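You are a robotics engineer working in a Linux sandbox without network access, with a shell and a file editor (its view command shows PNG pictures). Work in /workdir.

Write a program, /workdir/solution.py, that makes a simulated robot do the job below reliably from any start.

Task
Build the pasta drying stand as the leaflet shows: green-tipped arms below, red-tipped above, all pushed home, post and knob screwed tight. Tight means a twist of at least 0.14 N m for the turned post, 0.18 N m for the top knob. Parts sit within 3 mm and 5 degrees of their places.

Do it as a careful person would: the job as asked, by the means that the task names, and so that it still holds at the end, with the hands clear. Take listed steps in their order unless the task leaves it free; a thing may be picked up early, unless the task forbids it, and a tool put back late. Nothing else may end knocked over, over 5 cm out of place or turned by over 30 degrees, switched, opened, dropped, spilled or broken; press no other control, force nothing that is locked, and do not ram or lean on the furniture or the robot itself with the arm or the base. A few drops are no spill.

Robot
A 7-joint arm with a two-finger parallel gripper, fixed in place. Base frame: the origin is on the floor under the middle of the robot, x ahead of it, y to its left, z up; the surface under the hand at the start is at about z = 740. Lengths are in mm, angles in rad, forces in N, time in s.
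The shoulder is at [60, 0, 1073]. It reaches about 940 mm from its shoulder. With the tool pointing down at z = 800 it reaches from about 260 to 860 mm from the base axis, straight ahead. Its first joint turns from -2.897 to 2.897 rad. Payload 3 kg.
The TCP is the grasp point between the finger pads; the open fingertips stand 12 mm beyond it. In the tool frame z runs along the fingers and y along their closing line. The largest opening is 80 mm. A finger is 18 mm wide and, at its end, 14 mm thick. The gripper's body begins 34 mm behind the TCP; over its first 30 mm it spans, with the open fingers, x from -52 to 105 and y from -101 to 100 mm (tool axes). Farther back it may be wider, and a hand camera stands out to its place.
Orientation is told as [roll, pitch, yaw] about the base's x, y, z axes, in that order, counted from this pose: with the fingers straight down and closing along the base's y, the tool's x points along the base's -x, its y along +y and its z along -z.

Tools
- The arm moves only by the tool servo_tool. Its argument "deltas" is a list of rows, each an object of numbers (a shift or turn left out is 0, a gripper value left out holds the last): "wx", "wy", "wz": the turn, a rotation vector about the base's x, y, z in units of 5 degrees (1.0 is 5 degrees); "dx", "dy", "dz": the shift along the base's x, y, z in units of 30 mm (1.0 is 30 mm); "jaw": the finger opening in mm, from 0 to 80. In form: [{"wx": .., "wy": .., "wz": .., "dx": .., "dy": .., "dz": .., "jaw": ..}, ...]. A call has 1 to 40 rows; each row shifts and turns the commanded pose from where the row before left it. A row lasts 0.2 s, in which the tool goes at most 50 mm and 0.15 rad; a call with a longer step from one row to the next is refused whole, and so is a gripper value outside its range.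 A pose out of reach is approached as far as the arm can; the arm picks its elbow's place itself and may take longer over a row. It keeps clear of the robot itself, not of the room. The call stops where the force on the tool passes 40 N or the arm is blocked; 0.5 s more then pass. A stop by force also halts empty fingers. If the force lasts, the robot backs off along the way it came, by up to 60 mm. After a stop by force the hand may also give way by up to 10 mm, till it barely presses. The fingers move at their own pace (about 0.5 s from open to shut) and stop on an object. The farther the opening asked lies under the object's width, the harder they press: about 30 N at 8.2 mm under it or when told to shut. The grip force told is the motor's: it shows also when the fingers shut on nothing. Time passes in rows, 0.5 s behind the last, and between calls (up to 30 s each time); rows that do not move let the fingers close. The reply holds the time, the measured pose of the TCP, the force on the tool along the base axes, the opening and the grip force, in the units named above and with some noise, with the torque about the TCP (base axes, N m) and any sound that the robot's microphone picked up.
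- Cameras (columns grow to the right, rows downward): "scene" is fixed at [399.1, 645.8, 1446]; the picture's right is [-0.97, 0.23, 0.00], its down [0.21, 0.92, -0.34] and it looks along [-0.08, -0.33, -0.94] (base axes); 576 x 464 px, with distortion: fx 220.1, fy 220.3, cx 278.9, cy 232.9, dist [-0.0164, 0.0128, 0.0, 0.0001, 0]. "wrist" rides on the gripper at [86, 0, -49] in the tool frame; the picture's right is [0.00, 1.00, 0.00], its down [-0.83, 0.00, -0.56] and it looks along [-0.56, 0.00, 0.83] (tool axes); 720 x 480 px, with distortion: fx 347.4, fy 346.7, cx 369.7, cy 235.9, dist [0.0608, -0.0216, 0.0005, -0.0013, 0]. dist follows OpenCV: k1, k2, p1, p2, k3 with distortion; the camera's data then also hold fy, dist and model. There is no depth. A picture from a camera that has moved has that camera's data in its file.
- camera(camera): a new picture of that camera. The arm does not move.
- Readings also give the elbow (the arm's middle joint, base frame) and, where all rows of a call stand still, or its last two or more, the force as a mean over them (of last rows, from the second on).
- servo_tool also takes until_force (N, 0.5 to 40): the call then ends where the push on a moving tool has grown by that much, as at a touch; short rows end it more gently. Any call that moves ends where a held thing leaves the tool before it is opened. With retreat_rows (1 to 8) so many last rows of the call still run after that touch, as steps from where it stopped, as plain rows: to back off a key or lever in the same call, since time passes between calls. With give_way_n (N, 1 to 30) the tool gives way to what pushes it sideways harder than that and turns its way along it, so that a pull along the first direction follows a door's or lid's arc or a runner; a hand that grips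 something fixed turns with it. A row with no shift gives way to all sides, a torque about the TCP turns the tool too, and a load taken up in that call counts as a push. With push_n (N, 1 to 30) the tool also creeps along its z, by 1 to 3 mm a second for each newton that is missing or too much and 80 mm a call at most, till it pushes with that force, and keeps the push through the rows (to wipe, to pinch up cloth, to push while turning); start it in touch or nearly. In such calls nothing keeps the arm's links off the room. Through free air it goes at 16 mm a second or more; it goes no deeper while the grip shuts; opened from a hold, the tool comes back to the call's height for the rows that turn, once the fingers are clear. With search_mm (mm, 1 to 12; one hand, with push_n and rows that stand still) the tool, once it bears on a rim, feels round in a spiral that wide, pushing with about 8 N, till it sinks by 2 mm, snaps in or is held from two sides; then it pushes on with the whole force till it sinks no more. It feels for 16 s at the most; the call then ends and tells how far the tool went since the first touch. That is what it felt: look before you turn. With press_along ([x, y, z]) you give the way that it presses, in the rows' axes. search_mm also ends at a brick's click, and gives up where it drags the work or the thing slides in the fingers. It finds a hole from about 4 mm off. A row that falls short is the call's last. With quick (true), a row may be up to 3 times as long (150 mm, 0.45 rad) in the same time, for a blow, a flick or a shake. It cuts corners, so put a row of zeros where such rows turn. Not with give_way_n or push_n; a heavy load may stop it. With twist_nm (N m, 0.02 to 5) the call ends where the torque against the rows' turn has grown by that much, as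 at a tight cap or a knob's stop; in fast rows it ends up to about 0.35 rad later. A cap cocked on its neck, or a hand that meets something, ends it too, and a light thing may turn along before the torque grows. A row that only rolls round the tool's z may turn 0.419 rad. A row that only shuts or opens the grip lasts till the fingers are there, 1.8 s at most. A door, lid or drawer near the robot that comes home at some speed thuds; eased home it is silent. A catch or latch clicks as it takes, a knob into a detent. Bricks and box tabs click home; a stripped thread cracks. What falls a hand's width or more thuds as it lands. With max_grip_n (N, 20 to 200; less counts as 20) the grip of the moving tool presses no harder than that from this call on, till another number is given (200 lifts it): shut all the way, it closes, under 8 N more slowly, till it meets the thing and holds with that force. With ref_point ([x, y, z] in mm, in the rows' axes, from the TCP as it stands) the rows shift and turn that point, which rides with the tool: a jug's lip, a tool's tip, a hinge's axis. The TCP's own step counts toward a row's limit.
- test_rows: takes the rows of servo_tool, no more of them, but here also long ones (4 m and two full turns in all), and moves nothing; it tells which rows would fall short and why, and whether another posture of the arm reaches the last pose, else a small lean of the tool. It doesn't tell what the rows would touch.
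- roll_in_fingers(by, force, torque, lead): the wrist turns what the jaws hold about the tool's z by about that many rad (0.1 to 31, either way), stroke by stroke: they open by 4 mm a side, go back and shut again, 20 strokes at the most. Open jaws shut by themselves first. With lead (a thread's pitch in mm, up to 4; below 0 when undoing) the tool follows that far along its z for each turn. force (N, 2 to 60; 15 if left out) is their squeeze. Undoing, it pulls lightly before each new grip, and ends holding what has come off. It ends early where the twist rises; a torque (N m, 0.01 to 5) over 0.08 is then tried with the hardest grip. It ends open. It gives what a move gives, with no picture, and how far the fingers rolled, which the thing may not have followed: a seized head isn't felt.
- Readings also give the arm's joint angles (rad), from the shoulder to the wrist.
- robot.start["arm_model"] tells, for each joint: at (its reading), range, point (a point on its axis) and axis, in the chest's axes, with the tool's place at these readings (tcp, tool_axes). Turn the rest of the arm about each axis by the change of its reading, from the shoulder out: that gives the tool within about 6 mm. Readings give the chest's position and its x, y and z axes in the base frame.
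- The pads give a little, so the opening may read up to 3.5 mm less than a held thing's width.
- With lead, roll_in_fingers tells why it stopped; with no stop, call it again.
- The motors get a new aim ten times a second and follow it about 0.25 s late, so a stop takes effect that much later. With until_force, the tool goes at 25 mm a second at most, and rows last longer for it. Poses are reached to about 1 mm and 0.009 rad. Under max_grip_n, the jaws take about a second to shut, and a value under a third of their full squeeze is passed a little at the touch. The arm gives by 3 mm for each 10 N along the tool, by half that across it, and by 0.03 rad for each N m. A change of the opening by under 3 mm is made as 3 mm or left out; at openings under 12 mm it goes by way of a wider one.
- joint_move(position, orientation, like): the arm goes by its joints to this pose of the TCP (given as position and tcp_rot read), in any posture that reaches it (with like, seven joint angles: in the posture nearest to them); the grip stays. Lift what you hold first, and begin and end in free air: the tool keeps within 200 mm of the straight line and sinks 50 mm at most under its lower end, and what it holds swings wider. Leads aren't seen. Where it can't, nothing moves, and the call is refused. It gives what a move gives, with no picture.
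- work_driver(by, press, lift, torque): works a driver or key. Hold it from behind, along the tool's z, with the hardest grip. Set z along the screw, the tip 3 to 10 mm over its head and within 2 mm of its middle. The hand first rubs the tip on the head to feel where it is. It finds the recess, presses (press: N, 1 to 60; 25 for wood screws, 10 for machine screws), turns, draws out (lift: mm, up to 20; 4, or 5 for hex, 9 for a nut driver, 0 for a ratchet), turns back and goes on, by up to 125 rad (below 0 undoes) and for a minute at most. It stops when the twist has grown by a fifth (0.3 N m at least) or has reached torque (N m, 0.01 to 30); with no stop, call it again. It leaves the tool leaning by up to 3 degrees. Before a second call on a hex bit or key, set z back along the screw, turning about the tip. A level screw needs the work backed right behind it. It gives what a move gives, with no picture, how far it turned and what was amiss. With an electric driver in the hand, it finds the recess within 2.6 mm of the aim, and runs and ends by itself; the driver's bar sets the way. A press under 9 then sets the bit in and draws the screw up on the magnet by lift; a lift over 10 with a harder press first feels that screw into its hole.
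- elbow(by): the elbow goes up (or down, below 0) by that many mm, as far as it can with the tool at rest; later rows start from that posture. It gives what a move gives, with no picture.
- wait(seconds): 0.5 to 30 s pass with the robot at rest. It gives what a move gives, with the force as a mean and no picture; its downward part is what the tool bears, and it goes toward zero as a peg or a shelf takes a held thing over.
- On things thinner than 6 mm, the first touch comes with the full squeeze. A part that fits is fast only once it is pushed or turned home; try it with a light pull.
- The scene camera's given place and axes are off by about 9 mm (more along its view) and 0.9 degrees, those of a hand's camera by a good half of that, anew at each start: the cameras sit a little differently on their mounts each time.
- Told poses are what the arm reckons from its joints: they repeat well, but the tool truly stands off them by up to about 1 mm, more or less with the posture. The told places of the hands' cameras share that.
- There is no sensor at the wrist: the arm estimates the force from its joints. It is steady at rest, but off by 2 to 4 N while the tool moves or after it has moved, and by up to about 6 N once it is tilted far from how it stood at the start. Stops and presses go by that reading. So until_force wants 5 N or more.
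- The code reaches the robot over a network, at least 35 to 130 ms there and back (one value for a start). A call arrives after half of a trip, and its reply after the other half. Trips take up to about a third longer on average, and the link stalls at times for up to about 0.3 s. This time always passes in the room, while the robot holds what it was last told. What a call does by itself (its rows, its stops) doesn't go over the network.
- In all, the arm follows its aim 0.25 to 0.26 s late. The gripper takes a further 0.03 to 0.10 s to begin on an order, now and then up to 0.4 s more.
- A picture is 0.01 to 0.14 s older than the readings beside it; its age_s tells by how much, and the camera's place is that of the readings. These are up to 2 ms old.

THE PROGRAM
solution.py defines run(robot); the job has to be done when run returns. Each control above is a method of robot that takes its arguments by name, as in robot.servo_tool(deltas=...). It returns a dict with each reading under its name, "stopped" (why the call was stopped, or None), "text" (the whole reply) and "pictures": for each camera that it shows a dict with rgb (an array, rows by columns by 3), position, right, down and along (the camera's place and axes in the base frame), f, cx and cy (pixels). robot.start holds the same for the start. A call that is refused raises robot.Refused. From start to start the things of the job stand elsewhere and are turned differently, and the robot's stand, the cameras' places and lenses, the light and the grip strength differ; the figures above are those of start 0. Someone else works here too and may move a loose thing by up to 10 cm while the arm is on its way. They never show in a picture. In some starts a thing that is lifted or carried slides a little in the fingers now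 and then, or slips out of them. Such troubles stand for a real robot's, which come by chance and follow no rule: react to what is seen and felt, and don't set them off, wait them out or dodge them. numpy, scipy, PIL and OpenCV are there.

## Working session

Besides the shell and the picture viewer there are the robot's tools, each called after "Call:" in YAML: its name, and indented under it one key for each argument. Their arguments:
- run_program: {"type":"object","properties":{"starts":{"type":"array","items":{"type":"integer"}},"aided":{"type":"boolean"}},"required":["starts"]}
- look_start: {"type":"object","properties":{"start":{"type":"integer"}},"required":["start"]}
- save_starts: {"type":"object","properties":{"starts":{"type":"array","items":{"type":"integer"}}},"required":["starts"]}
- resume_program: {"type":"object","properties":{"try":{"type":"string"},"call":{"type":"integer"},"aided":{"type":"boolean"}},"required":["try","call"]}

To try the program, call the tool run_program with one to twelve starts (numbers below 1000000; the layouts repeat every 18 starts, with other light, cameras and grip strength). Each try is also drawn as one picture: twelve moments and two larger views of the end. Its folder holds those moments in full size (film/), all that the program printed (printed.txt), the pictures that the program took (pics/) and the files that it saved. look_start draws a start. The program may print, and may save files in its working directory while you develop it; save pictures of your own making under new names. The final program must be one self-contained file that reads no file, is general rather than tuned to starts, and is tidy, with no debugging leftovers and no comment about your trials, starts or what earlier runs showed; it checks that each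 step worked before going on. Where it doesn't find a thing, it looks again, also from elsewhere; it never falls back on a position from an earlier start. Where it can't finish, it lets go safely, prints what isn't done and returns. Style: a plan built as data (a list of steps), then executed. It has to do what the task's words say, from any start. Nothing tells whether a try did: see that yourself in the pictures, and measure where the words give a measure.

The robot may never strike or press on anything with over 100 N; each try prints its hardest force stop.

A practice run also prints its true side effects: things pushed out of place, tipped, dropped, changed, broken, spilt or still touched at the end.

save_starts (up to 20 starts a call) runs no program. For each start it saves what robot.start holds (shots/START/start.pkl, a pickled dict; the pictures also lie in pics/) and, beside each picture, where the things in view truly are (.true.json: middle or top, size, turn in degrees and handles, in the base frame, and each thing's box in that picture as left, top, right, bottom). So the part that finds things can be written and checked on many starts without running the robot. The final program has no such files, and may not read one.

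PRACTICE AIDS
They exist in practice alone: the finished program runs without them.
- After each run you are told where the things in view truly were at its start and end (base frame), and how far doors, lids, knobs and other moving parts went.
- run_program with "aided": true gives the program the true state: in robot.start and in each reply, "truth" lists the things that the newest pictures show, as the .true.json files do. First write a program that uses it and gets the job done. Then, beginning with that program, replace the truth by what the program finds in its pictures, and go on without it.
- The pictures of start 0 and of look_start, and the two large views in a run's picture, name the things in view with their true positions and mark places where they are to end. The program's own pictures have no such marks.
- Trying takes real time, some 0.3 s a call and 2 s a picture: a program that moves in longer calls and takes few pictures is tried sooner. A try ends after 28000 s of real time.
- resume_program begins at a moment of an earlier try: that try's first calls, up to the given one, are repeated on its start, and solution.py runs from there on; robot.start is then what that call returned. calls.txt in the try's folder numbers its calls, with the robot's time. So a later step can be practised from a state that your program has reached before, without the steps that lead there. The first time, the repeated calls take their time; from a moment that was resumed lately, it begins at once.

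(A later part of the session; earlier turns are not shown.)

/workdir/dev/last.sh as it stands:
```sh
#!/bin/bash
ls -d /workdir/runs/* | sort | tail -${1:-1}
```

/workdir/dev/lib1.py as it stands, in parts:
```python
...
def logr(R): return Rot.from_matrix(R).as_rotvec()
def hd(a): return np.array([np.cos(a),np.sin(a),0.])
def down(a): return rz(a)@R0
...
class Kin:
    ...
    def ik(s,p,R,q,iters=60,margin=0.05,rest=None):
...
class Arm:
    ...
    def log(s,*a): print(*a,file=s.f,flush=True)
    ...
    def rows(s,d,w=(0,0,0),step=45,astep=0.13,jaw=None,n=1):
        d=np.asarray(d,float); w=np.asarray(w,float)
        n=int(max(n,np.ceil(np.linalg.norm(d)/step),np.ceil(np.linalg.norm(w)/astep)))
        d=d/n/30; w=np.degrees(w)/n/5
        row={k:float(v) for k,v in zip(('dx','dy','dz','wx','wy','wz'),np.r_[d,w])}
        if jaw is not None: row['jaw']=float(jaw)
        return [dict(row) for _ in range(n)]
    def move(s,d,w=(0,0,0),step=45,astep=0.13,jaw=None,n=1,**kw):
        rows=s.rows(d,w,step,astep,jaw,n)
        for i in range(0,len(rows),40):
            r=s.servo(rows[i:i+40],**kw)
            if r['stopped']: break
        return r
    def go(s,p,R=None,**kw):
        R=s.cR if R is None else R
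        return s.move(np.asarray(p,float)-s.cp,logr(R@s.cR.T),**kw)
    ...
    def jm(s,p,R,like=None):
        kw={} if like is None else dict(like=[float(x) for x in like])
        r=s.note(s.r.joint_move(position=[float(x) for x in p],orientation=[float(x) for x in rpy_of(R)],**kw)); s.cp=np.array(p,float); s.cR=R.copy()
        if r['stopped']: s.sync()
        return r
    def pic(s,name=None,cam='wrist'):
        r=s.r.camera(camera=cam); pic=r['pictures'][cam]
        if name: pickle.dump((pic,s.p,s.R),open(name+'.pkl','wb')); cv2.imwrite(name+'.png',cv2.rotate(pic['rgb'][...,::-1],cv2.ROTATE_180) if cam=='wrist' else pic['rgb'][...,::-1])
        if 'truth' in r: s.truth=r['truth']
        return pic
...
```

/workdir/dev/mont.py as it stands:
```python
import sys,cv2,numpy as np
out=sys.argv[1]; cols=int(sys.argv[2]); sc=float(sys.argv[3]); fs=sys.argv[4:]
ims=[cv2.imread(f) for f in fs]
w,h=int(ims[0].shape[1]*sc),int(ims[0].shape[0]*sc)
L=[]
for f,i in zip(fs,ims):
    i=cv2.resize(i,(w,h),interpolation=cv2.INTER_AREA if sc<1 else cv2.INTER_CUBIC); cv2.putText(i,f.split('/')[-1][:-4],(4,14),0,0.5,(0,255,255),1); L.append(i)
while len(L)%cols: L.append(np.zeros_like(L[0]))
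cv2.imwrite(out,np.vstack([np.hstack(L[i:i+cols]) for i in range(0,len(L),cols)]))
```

```bash
cd /workdir && cat > dev/lay2.py <<'EOF'
import json,pickle,numpy as np,cv2
ims=[]
for s in range(18):
    d=pickle.load(open(f'shots/{s}/start.pkl','rb'))
    th={}
    for c in ('scene','wrist'):
        for t in json.load(open(f'shots/{s}/pics/000_{c}.true.json'))['things']:
            th[(t['name'],tuple(t['centre']))]=t
    S=0.28; im=np.full((400,400,3),255,np.uint8)
    P=lambda p:(int(290-p[1]*S),int(330-p[0]*S))
    cv2.circle(im,P((60,0)),4,(0,0,0),-1)
    for r in (400,600,800): cv2.circle(im,P((60,0)),int(r*S),(220,220,220),1)
    cv2.drawMarker(im,P(d['position']),(255,0,255))
    names=set()
    for k,t in th.items():
        c=np.array(t['centre'][:2]); n=t['name']; y=np.radians(t['yaw']); u=np.array([np.cos(y),np.sin(y)]); v=np.array([-u[1],u[0]]); names.add(n)
        if 'foot' in n: cv2.circle(im,P(c),int(80*S),(120,120,120),2)
        elif 'hub' in n: cv2.circle(im,P(c),int(30*S),(0,40,90),-1)
        elif 'knob' in n: cv2.circle(im,P(c),int(16*S),(0,160,255),-1)
        elif 'post' in n: cv2.line(im,P(c-106*u),P(c+40*u),(0,160,255),8); cv2.line(im,P(c),P(c+106*u),(100,100,100),2)
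        elif 'tipped' in n: L=t['size'][2]/2; cv2.line(im,P(c-L*v),P(c+L*v),(0,150,0) if 'green' in n else (0,0,255),2)
        else:
            a,b=t['size'][0]/2,t['size'][1]/2
            cv2.polylines(im,[np.array([P(c+i*a*u+j*b*v) for i,j in((1,1),(1,-1),(-1,-1),(-1,1))])],True,(255,0,0),1)
            print(s,n,t['centre'],t['size'],t['yaw'],t['tilt'],t['foot_top_z'])
    cv2.putText(im,str(s),(5,20),0,0.7,(0,0,0),2); cv2.rectangle(im,(0,0),(399,399),(0,0,0)); ims.append(im)
    print(s,d['position'],d['tcp_rot'],d['joint angles'],d['chest position'],d['arm_model']['point'][0])
cv2.imwrite('dev/lay.png',np.vstack([np.hstack(ims[i*5:i*5+5]+[np.zeros_like(ims[0])]*(5-len(ims[i*5:i*5+5]))) for i in range(4)]))
EOF
python3 dev/lay2.py
```

```text
0 [440.7, 91.0, 993.3] [0.0, 0.0, 0.0] [0.216, -0.367, 0.017, 2.676, 0.009, 0.833, 0.229] [0.1, 0.1, 1073.0] [60.0, 0.0, 0.0]
1 [180.2, 391.3, 1076.9] [0.0, 0.0, 0.0] [1.251, -0.426, 0.021, 2.494, 0.009, 1.072, 1.265] [0.0, -0.0, 1073.0] [60.0, 0.0, 0.0]
2 [508.7, 233.7, 1011.1] [0.0, 0.0, 0.0] [0.447, -0.052, 0.035, 2.295, 0.002, 0.899, 0.478] [0.1, -0.2, 1072.9] [60.0, 0.0, 0.0]
3 [215.3, 423.1, 1037.1] [-0.002, 0.0, 0.0] [1.206, -0.25, 0.012, 2.438, 0.003, 0.953, 1.216] [-0.2, -0.0, 1072.9] [60.0, 0.0, 0.0]
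4 [208.8, 338.4, 1072.2] [0.0, 0.0, -0.001] [1.138, -0.555, 0.016, 2.611, 0.01, 1.086, 1.148] [0.0, 0.1, 1072.9] [60.0, 0.0, 0.0]
5 [323.9, 428.2, 1078.8] [0.002, -0.002, -0.002] [1.005, -0.138, 0.012, 2.21, 0.002, 1.068, 1.019] [0.0, -0.0, 1073.0] [60.0, 0.0, 0.0]
6 [355.5, 391.6, 1061.3] [-0.002, 0.0, 0.0] [0.925, -0.157, 0.0, 2.276, 0.0, 1.025, 0.925] [0.0, 0.0, 1073.0] [60.0, 0.0, 0.0]
7 leaflet [432.0, 786.0, 873.0] [420.0, 193.0, 265.0] -44.0 0 [740.0, 1005.0]
7 [255.5, 408.0, 988.8] [0.0, 0.0, 0.002] [1.114, -0.169, 0.01, 2.494, 0.002, 0.817, 1.122] [0.0, 0.1, 1073.1] [60.0, 0.0, 0.0]
8 [501.4, 46.7, 1049.7] [0.0, 0.0, -0.002] [0.086, -0.286, 0.019, 2.442, 0.007, 0.986, 0.101] [0.1, 0.0, 1072.9] [60.0, 0.0, 0.0]
9 [280.4, 335.5, 1001.7] [0.0, 0.0, 0.0] [0.97, -0.349, 0.019, 2.635, 0.009, 0.857, 0.983] [0.1, 0.1, 1073.0] [60.0, 0.0, 0.0]
10 [439.3, 292.6, 1091.4] [0.0, 0.0, 0.002] [0.639, -0.22, 0.017, 2.262, 0.005, 1.1, 0.653] [-0.0, 0.0, 1073.0] [60.0, 0.0, 0.0]
11 [174.7, 378.0, 999.9] [0.0, 0.0, 0.0] [1.251, -0.367, 0.024, 2.656, 0.012, 0.852, 1.267] [0.0, 0.0, 1073.2] [60.0, 0.0, 0.0]
12 [469.1, 111.4, 1010.2] [-0.002, 0.003, -0.001] [0.257, -0.29, 0.01, 2.555, 0.002, 0.881, 0.267] [-0.1, 0.0, 1072.9] [60.0, 0.0, 0.0]
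13 [379.9, 131.4, 1073.3] [0.0, 0.0, 0.0] [0.637, -0.658, -0.227, 2.667, -0.152, 1.126, 0.522] [0.2, 0.1, 1073.0] [60.0, 0.0, 0.0]
14 [56.3, 369.4, 1065.8] [0.003, -0.009, 0.005] [1.241, -0.581, 0.321, 2.621, 0.188, 1.08, 1.417] [-0.1, -0.0, 1073.1] [60.0, 0.0, 0.0]
15 leaflet [503.0, 723.0, 873.0] [420.0, 193.0, 265.0] -40.0 0 [740.0, 1005.0]
15 [361.4, 369.7, 1073.4] [0.0, -0.002, 0.002] [0.885, -0.211, 0.003, 2.3, -0.002, 1.051, 0.887] [-0.0, -0.0, 1072.8] [60.0, 0.0, 0.0]
16 [349.8, 330.0, 1084.5] [0.001, -0.002, 0.0] [0.85, -0.339, 0.002, 2.396, 0.0, 1.08, 0.85] [-0.0, 0.0, 1072.9] [60.0, 0.0, 0.0]
17 leaflet [615.0, 645.0, 873.0] [420.0, 193.0, 265.0] -53.0 0 [740.0, 1005.0]
17 [300.3, 395.6, 1002.8] [0.0, -0.002, 0.0] [1.016, -0.162, 0.009, 2.445, 0.0, 0.859, 1.025] [0.2, 0.1, 1073.2] [60.0, 0.0, 0.0]
```

View /workdir/dev/lay.png

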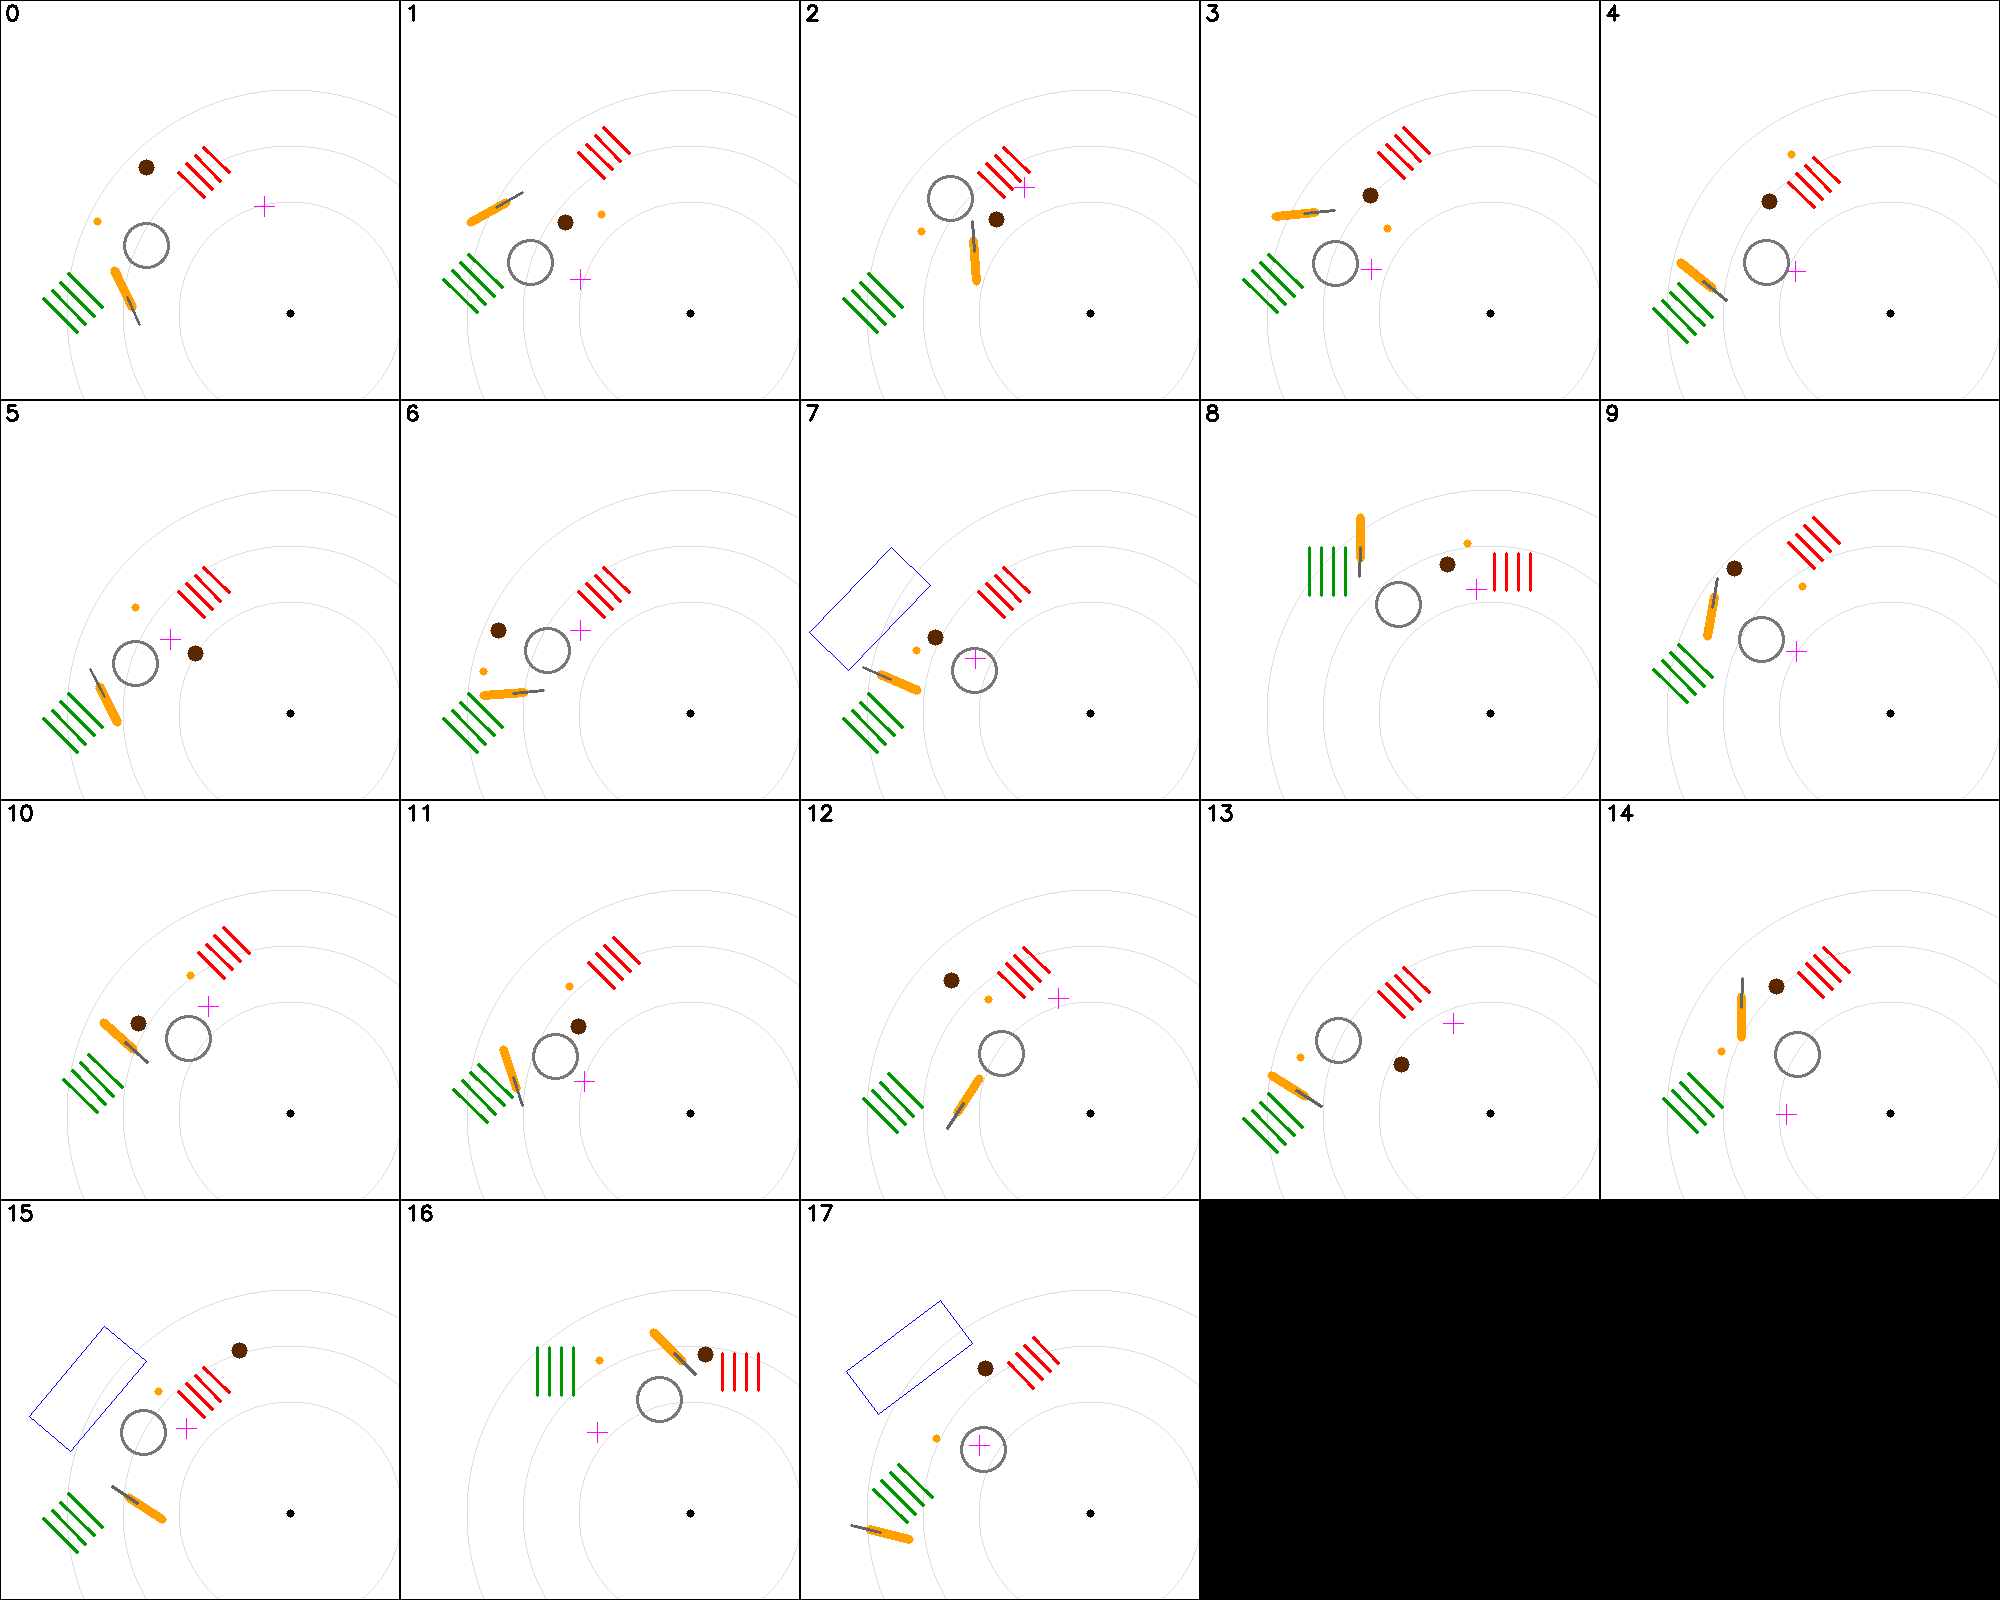

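```bash
cd /workdir && ls runs/012_start3/*.png runs/016_start3/*.png runs/010_start3/*.png runs/006_start3/*.png; python3 - <<'EOF'
import pickle,cv2,numpy as np
fs=['runs/004_start1/hub0.pkl','runs/004_start1/hub2.pkl','runs/004_start1/knob1.pkl','runs/004_start1/foot0.pkl','runs/004_start1/post1.pkl','runs/004_start1/green0.pkl']
L=[]
for f in fs:
    d=pickle.load(open(f,'rb')); pic=d[0] if isinstance(d,tuple) else d
    L.append(cv2.rotate(pic['rgb'][...,::-1],cv2.ROTATE_180))
cv2.imwrite('dev/m.png',np.vstack([np.hstack(L[i:i+2]) for i in range(0,6,2)]))
EOF
```

```text
runs/006_start3/film.png
runs/006_start3/p0.png
runs/006_start3/p1.png
runs/006_start3/p2.png
runs/006_start3/p3.png
runs/006_start3/p4.png
runs/006_start3/p5.png
runs/006_start3/s3.png
runs/010_start3/film.png
runs/010_start3/h0.png
runs/010_start3/h1.png
runs/010_start3/h2.png
runs/010_start3/h3.png
runs/010_start3/k0.png
runs/010_start3/k1.png
runs/010_start3/k2.png
runs/010_start3/k3.png
runs/010_start3/k4.png
runs/012_start3/a0.png
runs/012_start3/a1.png
runs/012_start3/a2.png
runs/012_start3/a3.png
runs/012_start3/a4.png
runs/012_start3/film.png
runs/016_start3/a0.png
runs/016_start3/a1.png
runs/016_start3/a2.png
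runs/016_start3/a3.png
runs/016_start3/film.png
runs/016_start3/s.png
```

View /workdir/dev/m.png

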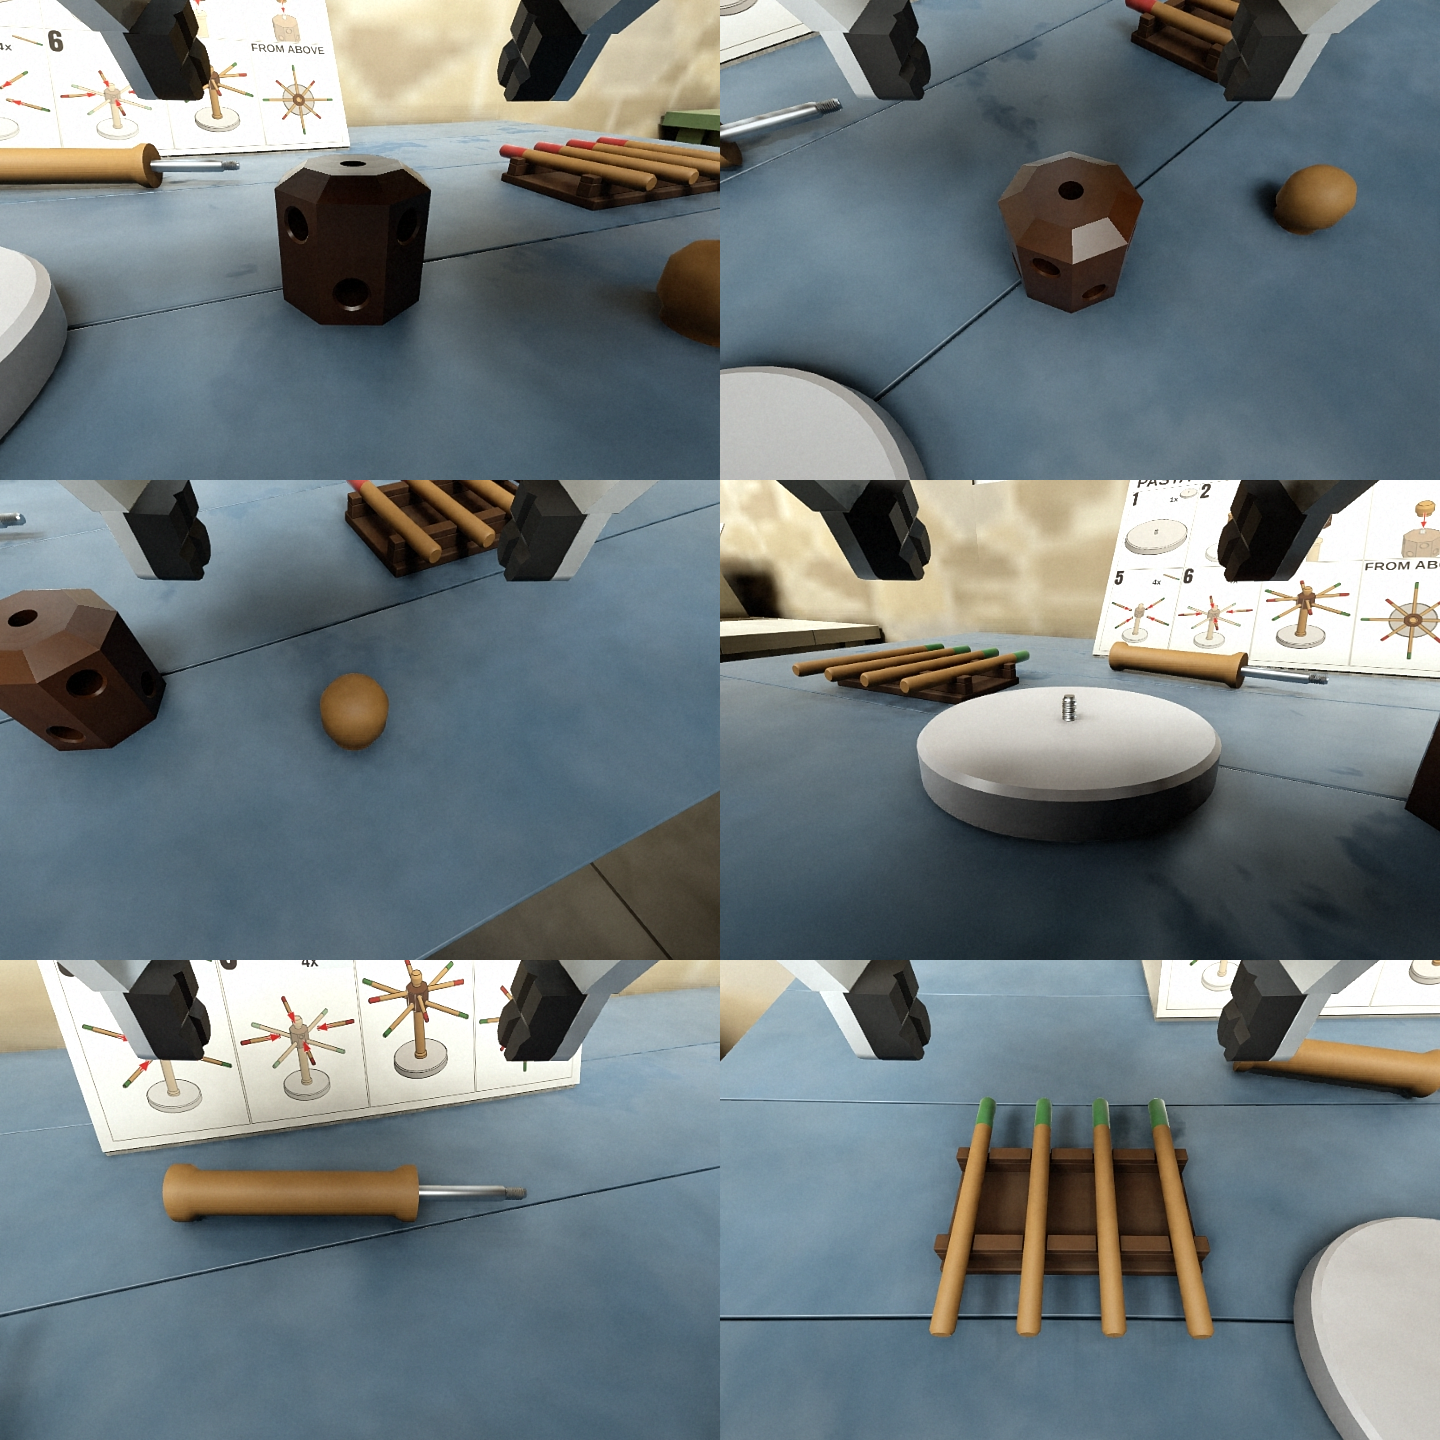

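```bash
cd /workdir && python3 dev/mont.py dev/m.png 4 0.62 runs/006_start3/p{0,1,2,3,4,5}.png runs/010_start3/{h0,h1,h2,h3,k0,k1,k2,k4}.png runs/012_start3/a{0,1,2,3,4}.png runs/016_start3/a3.png
```

```text
(no output)
```

View /workdir/dev/m.png

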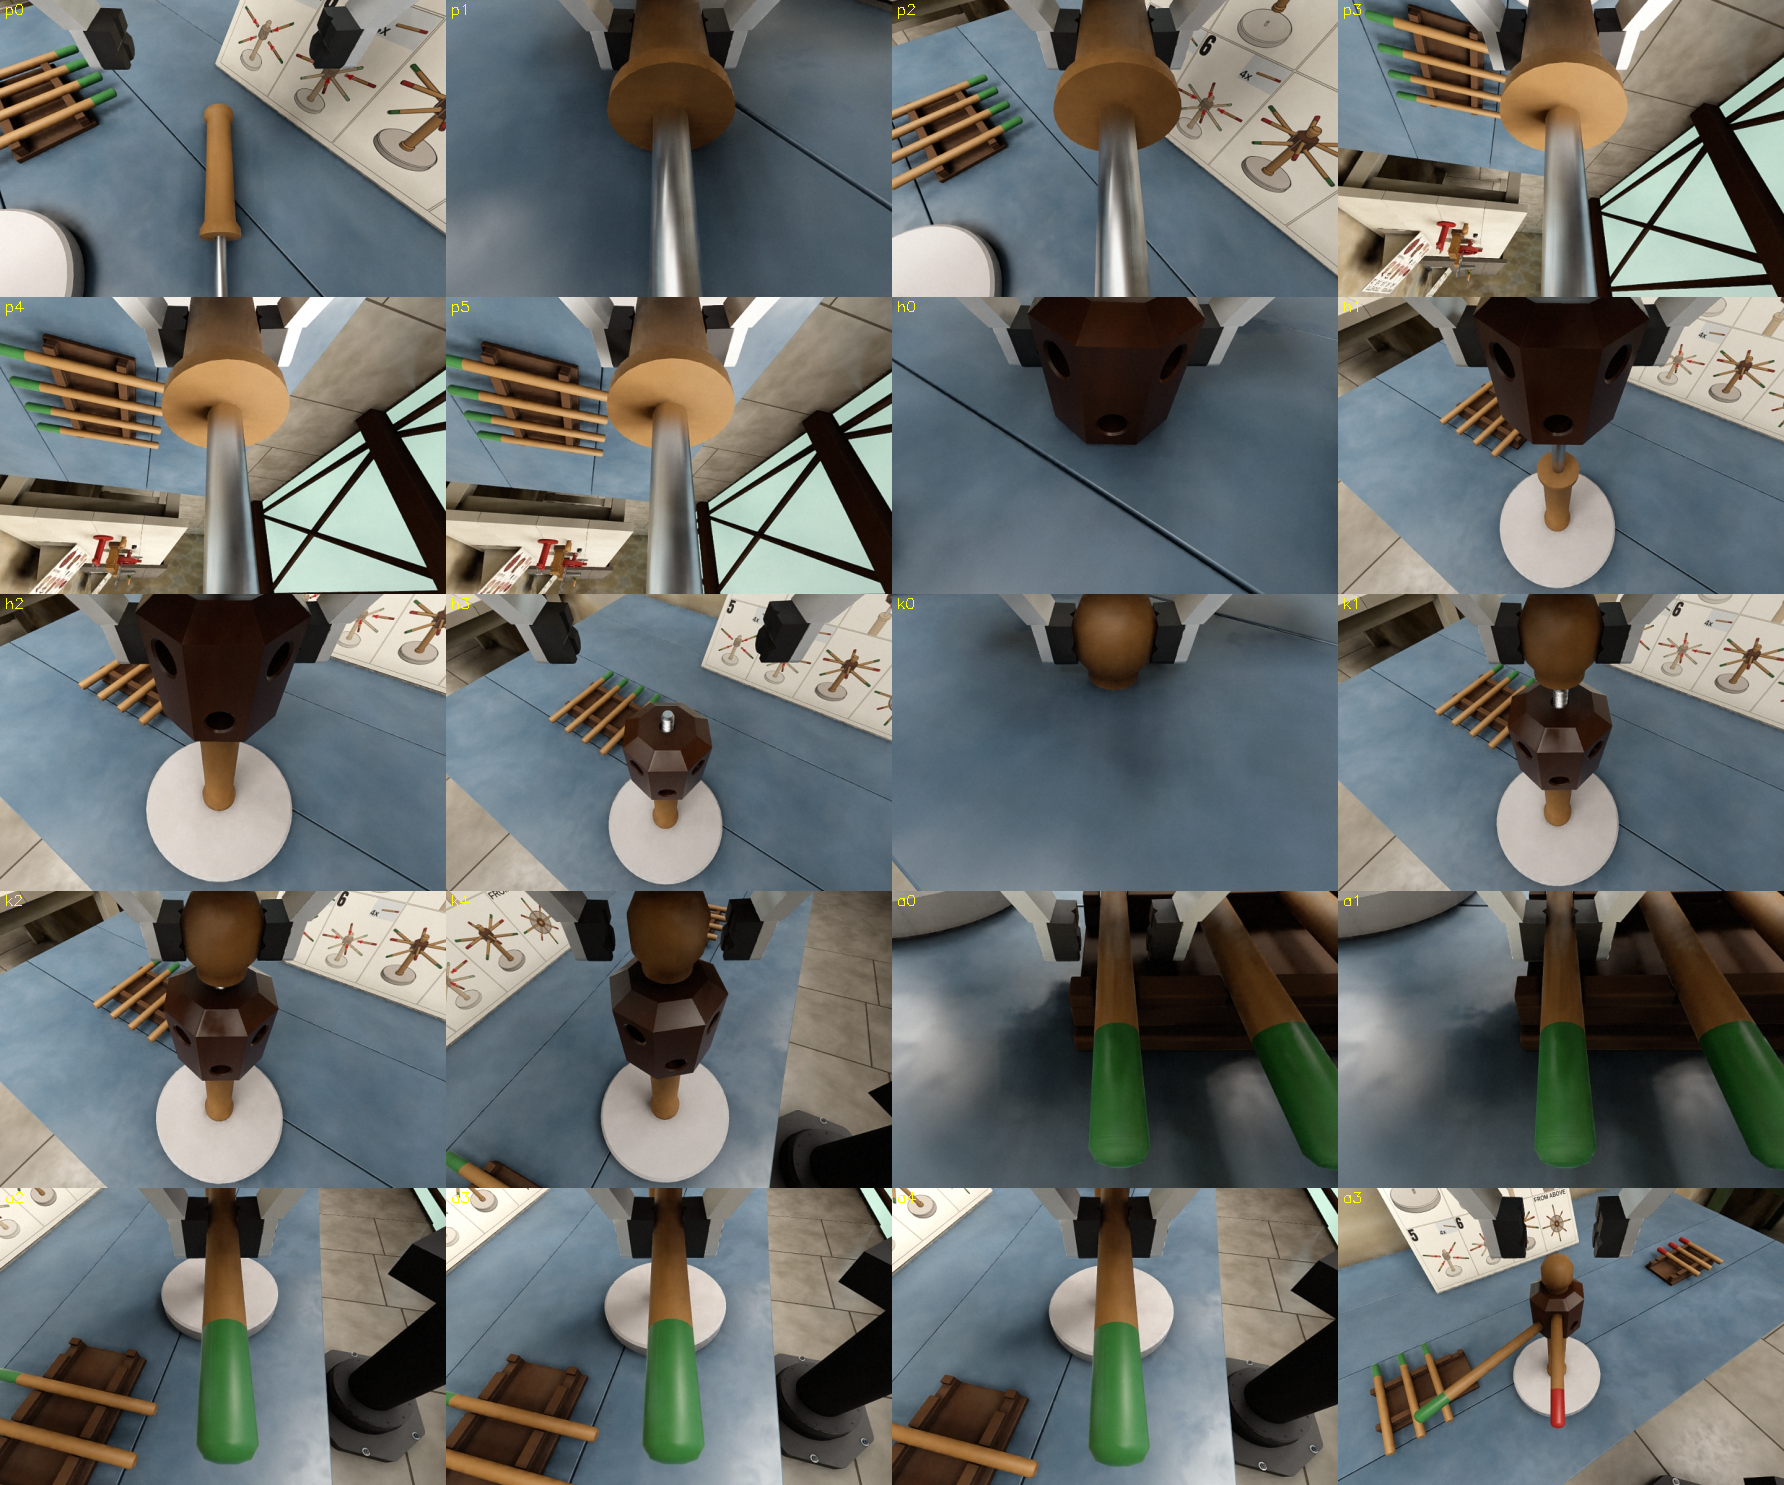

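```bash
cd /workdir && cat dev/lib1.py > solution.py && cat >> solution.py <<'EOF'
def run(robot):
    a=Arm(robot); K=Kin(robot.start)
    rad=np.radians(45); p=np.array([60,0,1080.])+hd(rad)*520
    a.go([a.p[0],a.p[1],1090]); a.go(p,down(rad)); a.log('start',a.q,a.last['t'])
    def rep(tag):
        a.log(tag,'q',a.q,'ep',a.p-a.cp,'eR',np.degrees(logr(a.R@a.cR.T)),'elb',a.last['elbow'],a.last['t'],a.last['stopped'])
    for sgn,first in((-1,110),(1,200)):
        a.move([0,0,0],[0,0,sgn*np.radians(first)]); rep(f'{sgn*first}')
        for i in range(6):
            a.move([0,0,0],[0,0,sgn*np.radians(8)]); rep(f'{sgn*(first+8*i+8)}')
        a.move([0,0,0],[0,0,-sgn*np.radians(48)]); rep('back')
        a.move([0,0,0],[0,0,-sgn*np.radians(first)]); rep('back0')
        a.move([0,0,0],n=10); rep('rest')
    # swivelled posture by joint_move
    R=down(rad-np.radians(135)); q=K.ik(p,R,[rad,0.1,0,2,0,1,1.8],margin=0.3,iters=200); a.log('plan',q)
    a.jm(p,R,q); rep('jm')
    a.move([0,0,-30]); rep('down'); a.move([0,0,30]); rep('up')
    for s in (1,-2,2,-1):
        a.move([0,0,0],a.cR[:,0]*np.radians(20*s)); rep(f'twist{s}')
    a.move([0,0,0],[0,0,np.radians(135)]); rep('back0')
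    p2=np.array([60,0,1080.])+hd(rad+0.8)*520; q=K.ik(p2,down(rad),[rad+.8,0.1,0,2,0,1,.8]); a.jm(p2,down(rad),q); rep('jm2')
    a.log(robot.test_rows(deltas=a.rows([0,0,0],[0,0,-3.0],astep=1))['text'])
    a.log(a.last['text'])
EOF
```

```text
(no output)
```

Call:
run_program:
  starts: [3]
  aided: true

```text
start 3: the program ran to its end; ended at 69 s after 32 calls; force stops 0; side effects: none; picture: runs/018_start3/film.png
truly, at the start (base frame, mm): marble foot middle [236.0, 553.0, 758.0], turned -33.0 degrees; arm hub middle [479.0, 428.0, 768.0], turned 169.0 degrees; long green-tipped arm middle [121.0, 819.0, 764.0], turned -45.0 degrees; long green-tipped arm middle [151.0, 789.0, 764.0], turned -45.0 degrees; long green-tipped arm middle [181.0, 759.0, 764.0], turned -45.0 degrees; long green-tipped arm middle [211.0, 730.0, 764.0], turned -45.0 degrees; short red-tipped arm middle [588.0, 352.0, 764.0], turned -45.0 degrees; short red-tipped arm middle [618.0, 323.0, 764.0], turned -45.0 degrees; short red-tipped arm middle [648.0, 293.0, 764.0], turned -45.0 degrees; short red-tipped arm middle [677.0, 263.0, 764.0], turned -45.0 degrees; turned post middle [416.0, 662.0, 758.0], turned -85.0 degrees; top knob middle [364.0, 365.0, 757.0], turned 55.0 degrees
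truly, at the end (base frame, mm): marble foot middle [236.0, 553.0, 758.0], turned -33.0 degrees; arm hub middle [479.0, 428.0, 768.0], turned 169.0 degrees; long green-tipped arm middle [121.0, 819.0, 764.0], turned -45.0 degrees; long green-tipped arm middle [151.0, 789.0, 764.0], turned -45.0 degrees; long green-tipped arm middle [181.0, 759.0, 764.0], turned -45.0 degrees; long green-tipped arm middle [211.0, 730.0, 764.0], turned -45.0 degrees; short red-tipped arm middle [588.0, 352.0, 764.0], turned -45.0 degrees; short red-tipped arm middle [618.0, 323.0, 764.0], turned -45.0 degrees; short red-tipped arm middle [648.0, 293.0, 764.0], turned -45.0 degrees; short red-tipped arm middle [677.0, 263.0, 764.0], turned -45.0 degrees; turned post middle [416.0, 662.0, 758.0], turned -85.0 degrees; top knob middle [364.0, 365.0, 757.0], turned 55.0 degrees
```

Call:
save_starts:
  starts: [18,19,20,21,22,23,24,25,26,27,28,29]

```text
shots/18: start.pkl, pics/000_scene.true.json, pics/000_wrist.true.json
shots/19: start.pkl, pics/000_scene.true.json, pics/000_wrist.true.json
shots/20: start.pkl, pics/000_scene.true.json, pics/000_wrist.true.json
shots/21: start.pkl, pics/000_scene.true.json, pics/000_wrist.true.json
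shots/22: start.pkl, pics/000_scene.true.json, pics/000_wrist.true.json
shots/23: start.pkl, pics/000_scene.true.json, pics/000_wrist.true.json
shots/24: start.pkl, pics/000_scene.true.json, pics/000_wrist.true.json
shots/25: start.pkl, pics/000_scene.true.json, pics/000_wrist.true.json
shots/26: start.pkl, pics/000_scene.true.json, pics/000_wrist.true.json
shots/27: start.pkl, pics/000_scene.true.json, pics/000_wrist.true.json
shots/28: start.pkl, pics/000_scene.true.json, pics/000_wrist.true.json
shots/29: start.pkl, pics/000_scene.true.json, pics/000_wrist.true.json
```

```bash
cd /workdir && cat $(dev/last.sh)/log.txt; python3 - <<'EOF'
import json,pickle
for s in list(range(0,4))+list(range(18,30)):
    d=pickle.load(open(f'shots/{s}/start.pkl','rb')); w=d['pictures']['wrist']
    T=json.load(open(f'shots/{s}/pics/000_scene.true.json'))['things']
    print(s,d['position'],w['f'],w['cx'],w['rgb'].shape,[(t['centre'],t['yaw']) for t in T if 'foot' in t['name'] or 'hub' in t['name']])
EOF
```

```text
start [ 1.06 -0.09 -0.27  2.15 -0.03  1.08  0.02] 3.1
-110 q [ 0.93 -0.09 -0.14  2.15 -0.02  1.08  1.93] ep [-0.2  0.5  0.4] eR [ 0.07 -0.16 -0.09] elb [101.2, 35.0, 1395.0] 6.7 None
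-118 q [ 0.92 -0.09 -0.13  2.15 -0.02  1.08  2.07] ep [-0.2  0.5  0.4] eR [ 0.05 -0.16  0.12] elb [101.1, 36.1, 1394.9] 7.7 None
-126 q [-0.83 -0.84  1.32  2.09  0.82  1.39  1.6 ] ep [-0.4  0.   0.2] eR [ 0.05 -0.28  0.21] elb [-30.0, 218.1, 1299.0] 11.3 None
-134 q [-0.84 -0.86  1.32  2.09  0.84  1.41  1.73] ep [-0.6  0.3  0.2] eR [ 0.01 -0.29  0.08] elb [-31.0, 223.2, 1294.0] 12.3 None
-142 q [-0.85 -0.89  1.32  2.09  0.86  1.42  1.86] ep [-0.2  0.2  0.1] eR [ 0.09 -0.18 -0.  ] elb [-32.0, 227.0, 1287.9] 13.3 None
-150 q [-0.87 -0.93  1.31  2.08  0.89  1.45  1.98] ep [-0.3  0.2  0.2] eR [-0.07 -0.28 -0.08] elb [-35.1, 235.1, 1279.9] 14.5 None
-158 q [-0.9  -1.03  1.29  2.07  0.96  1.52  2.07] ep [-0.4  0.1  0.4] eR [-0.11 -0.26  0.01] elb [-38.1, 252.2, 1255.8] 15.4 None
back q [-0.84 -0.86  1.32  2.09  0.84  1.41  1.31] ep [-0.4  0.2  0.2] eR [ 0.26 -0.01  0.08] elb [-30.0, 222.0, 1295.0] 17.4 None
back0 q [-0.65 -0.43  1.31  2.13  0.46  1.17 -0.35] ep [-0.2  0.1  0.3] eR [ 0.2  -0.04  0.21] elb [18.2, 133.0, 1369.1] 21.0 None
rest q [-0.65 -0.43  1.31  2.13  0.46  1.17 -0.35] ep [-0.2  0.2  0.3] eR [0.08 0.08 0.21] elb [18.2, 133.0, 1369.1] 23.6 None
200 q [-0.13 -0.14  0.88  2.15  0.13  1.08 -3.6 ] ep [0.  0.2 0.3] eR [ 0.16 -0.07  0.52] elb [75.0, 62.0, 1393.0] 29.6 None
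208 q [ 2.04 -0.26 -1.18  2.15 -0.27  1.11 -3.43] ep [-0.6  0.  -0. ] eR [ 0.08 -0.14  0.2 ] elb [151.0, -9.9, 1387.0] 33.3 None
216 q [ 2.1  -0.3  -1.23  2.14 -0.31  1.12 -3.54] ep [-0.6  0.2  0.7] eR [ 0.09 -0.19  0.11] elb [159.9, -18.0, 1383.0] 34.2 None
224 q [ 2.17 -0.36 -1.28  2.14 -0.39  1.14 -3.62] ep [-0.7  0.1  0.4] eR [-0.   -0.23  0.19] elb [176.1, -31.1, 1377.0] 35.4 None
232 q [ 2.28 -0.53 -1.33  2.12 -0.55  1.21 -3.64] ep [-0.8  0.3  0.3] eR [ 0.08 -0.22 -0.02] elb [212.9, -55.9, 1355.9] 36.4 None
240 q [ 2.38 -0.75 -1.34  2.1  -0.75  1.34 -3.64] ep [-0.1 -0.5  0.5] eR [-0.22 -0.06  0.11] elb [261.1, -81.0, 1317.8] 37.5 None
248 q [ 2.48 -1.03 -1.29  2.07 -0.97  1.53 -3.64] ep [-0.3  0.6  0.2] eR [ 0.17 -0.11  0.08] elb [312.9, -97.0, 1255.1] 38.5 None
back q [ 2.42 -0.86 -1.32  2.09 -0.85  1.41 -2.87] ep [-0.4  0.1  0.3] eR [ 0.09 -0.36 -0.22] elb [283.1, -91.0, 1294.0] 40.5 None
back0 q [ 1.93 -0.2  -1.09  2.15 -0.2   1.09  0.15] ep [-0.3  0.5 -0.2] eR [ 0.04 -0.04 -0.19] elb [137.0, 2.0, 1389.9] 46.4 None
rest q [ 1.93 -0.2  -1.09  2.15 -0.2   1.09  0.15] ep [-0.3  0.5 -0.1] eR [ 0.2  -0.04  0.09] elb [138.1, 1.9, 1390.1] 49.0 None
plan [ 2.31  0.81 -1.81  2.09  0.8   1.37  1.78]
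jm q [ 2.31  0.81 -1.81  2.09  0.8   1.38  1.78] ep [-0.1  0.2  0.2] eR [-0.11 -0.11 -0.01] elb [-26.0, 213.0, 1305.0] 52.0 None
down q [ 2.3   0.82 -1.76  2.13  0.83  1.32  1.76] ep [0.  0.1 0.6] eR [-0.11 -0.11  0.1 ] elb [-26.0, 219.3, 1299.9] 52.8 None
up q [ 2.31  0.81 -1.81  2.09  0.8   1.37  1.77] ep [ 0.1  0.  -0.2] eR [-0.11 -0.11  0.1 ] elb [-26.0, 212.8, 1304.8] 53.5 None
twist1 q [ 2.02  0.64 -1.59  1.88  0.74  1.68  1.81] ep [0.  0.1 0.2] eR [-0.11  0.11  0.1 ] elb [53.0, 204.1, 1327.9] 54.8 None
twist-2 q [ 2.24  1.62 -2.    2.23  1.35  1.59  1.56] ep [ 0.  -0.2  0.2] eR [ 0.11  0.18 -0.13] elb [-79.0, 295.1, 1090.9] 57.4 None
twist2 q [ 1.92  1.15 -1.83  1.82  1.1   2.04  1.58] ep [0.2 0.3 0.3] eR [-0.17 -0.12 -0.01] elb [39.9, 290.0, 1221.1] 59.2 None
twist-1 q [ 2.12  1.32 -1.94  2.04  1.18  1.77  1.57] ep [0.4 0.2 0.1] eR [-0.11  0.23 -0.13] elb [-30.2, 295.0, 1180.0] 60.4 None
back0 q [ 2.24  1.   -1.84  2.07  0.94  1.51 -0.68] ep [-0.2  0.1  0. ] eR [-0.16 -0.    0.32] elb [-36.0, 248.0, 1262.9] 64.8 None
jm2 q [ 1.65 -0.09 -0.06  2.14 -0.01  1.09  0.8 ] ep [-0.01  0.36 -0.1 ] eR [-0.28  0.04  0.09] elb [61.0, 56.1, 1395.0] 68.8 None
would fall short: row 2, 3 (row 2: the arm would meet the robot's body; short by 0.0 mm and 0.367 rad; another posture of the arm reaches the last pose)
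t: 68.8
position: [52.4, 520.3, 1079.9]
tcp_rot: [-0.003, 0.004, 0.787]
wrist_force: [0.8, 1.3, 0.4]
ft_torque: [-0.14, 0.18, -0.01]
finger_gap: 80.1
finger_force: 0.1
joint angles: [1.648, -0.086, -0.061, 2.143, -0.005, 1.087, 0.801]
elbow: [61.0, 56.1, 1395.0]
chest position: [-0.1, -0.0, 1072.9]
chest axes: [[1.0, 0.0, -0.0001], [0.0, 1.0, 0.0], [0.0001, 0.0, 1.0]]
0 [440.7, 91.0, 993.3] 347.4 369.7 (480, 720, 3) [([301.0, 513.0, 758.0], -36.0), ([581.0, 514.0, 768.0], -119.0)]
1 [180.2, 391.3, 1076.9] 347.4 369.7 (480, 720, 3) [([242.0, 568.0, 758.0], 49.0), ([383.0, 446.0, 768.0], 24.0)]
2 [508.7, 233.7, 1011.1] 347.4 369.7 (480, 720, 3) [([470.0, 500.0, 758.0], -43.0), ([393.0, 333.0, 768.0], 11.0)]
3 [215.3, 423.1, 1037.1] 347.4 369.7 (480, 720, 3) [([236.0, 553.0, 758.0], -33.0), ([479.0, 428.0, 768.0], 169.0)]
18 [309.9, 373.7, 983.9] 347.4 369.7 (480, 720, 3) [([301.0, 513.0, 758.0], -36.0), ([581.0, 514.0, 768.0], -119.0)]
19 [507.3, 232.0, 1034.2] 347.4 369.7 (480, 720, 3) [([242.0, 568.0, 758.0], 49.0), ([383.0, 446.0, 768.0], 24.0)]
20 [197.5, 358.2, 1044.3] 347.4 369.7 (480, 720, 3) [([470.0, 500.0, 758.0], -43.0), ([393.0, 333.0, 768.0], 11.0)]
21 [21.1, 530.6, 1007.0] 347.4 369.7 (480, 720, 3) [([236.0, 553.0, 758.0], -33.0), ([479.0, 428.0, 768.0], 169.0)]
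22 [95.6, 379.9, 990.7] 347.4 369.7 (480, 720, 3) [([241.0, 442.0, 758.0], -18.0), ([458.0, 430.0, 768.0], -33.0)]
23 [195.0, 356.1, 995.4] 347.4 369.7 (480, 720, 3) [([238.0, 551.0, 758.0], 163.0), ([272.0, 339.0, 768.0], 73.0)]
24 [22.6, 402.0, 995.3] 347.4 369.7 (480, 720, 3) [([283.0, 510.0, 758.0], -45.0), ([357.0, 684.0, 768.0], -9.0)]
25 [472.7, 110.2, 1027.8] 347.4 369.7 (480, 720, 3) [([213.0, 411.0, 758.0], -61.0), ([329.0, 551.0, 768.0], 21.0)]
26 [391.6, 399.5, 1030.6] 347.4 369.7 (480, 720, 3) [([450.0, 328.0, 758.0], 142.0), ([591.0, 153.0, 768.0], -8.0)]
27 [87.8, 490.0, 1008.2] 347.4 369.7 (480, 720, 3) [([325.0, 458.0, 758.0], 136.0), ([578.0, 557.0, 768.0], -74.0)]
28 [543.8, 10.4, 994.2] 347.4 369.7 (480, 720, 3) [([327.0, 364.0, 758.0], -35.0), ([382.0, 542.0, 768.0], -57.0)]
29 [267.2, 353.9, 985.1] 347.4 369.7 (480, 720, 3) [([264.0, 479.0, 758.0], -133.0), ([371.0, 398.0, 768.0], 41.0)]
```

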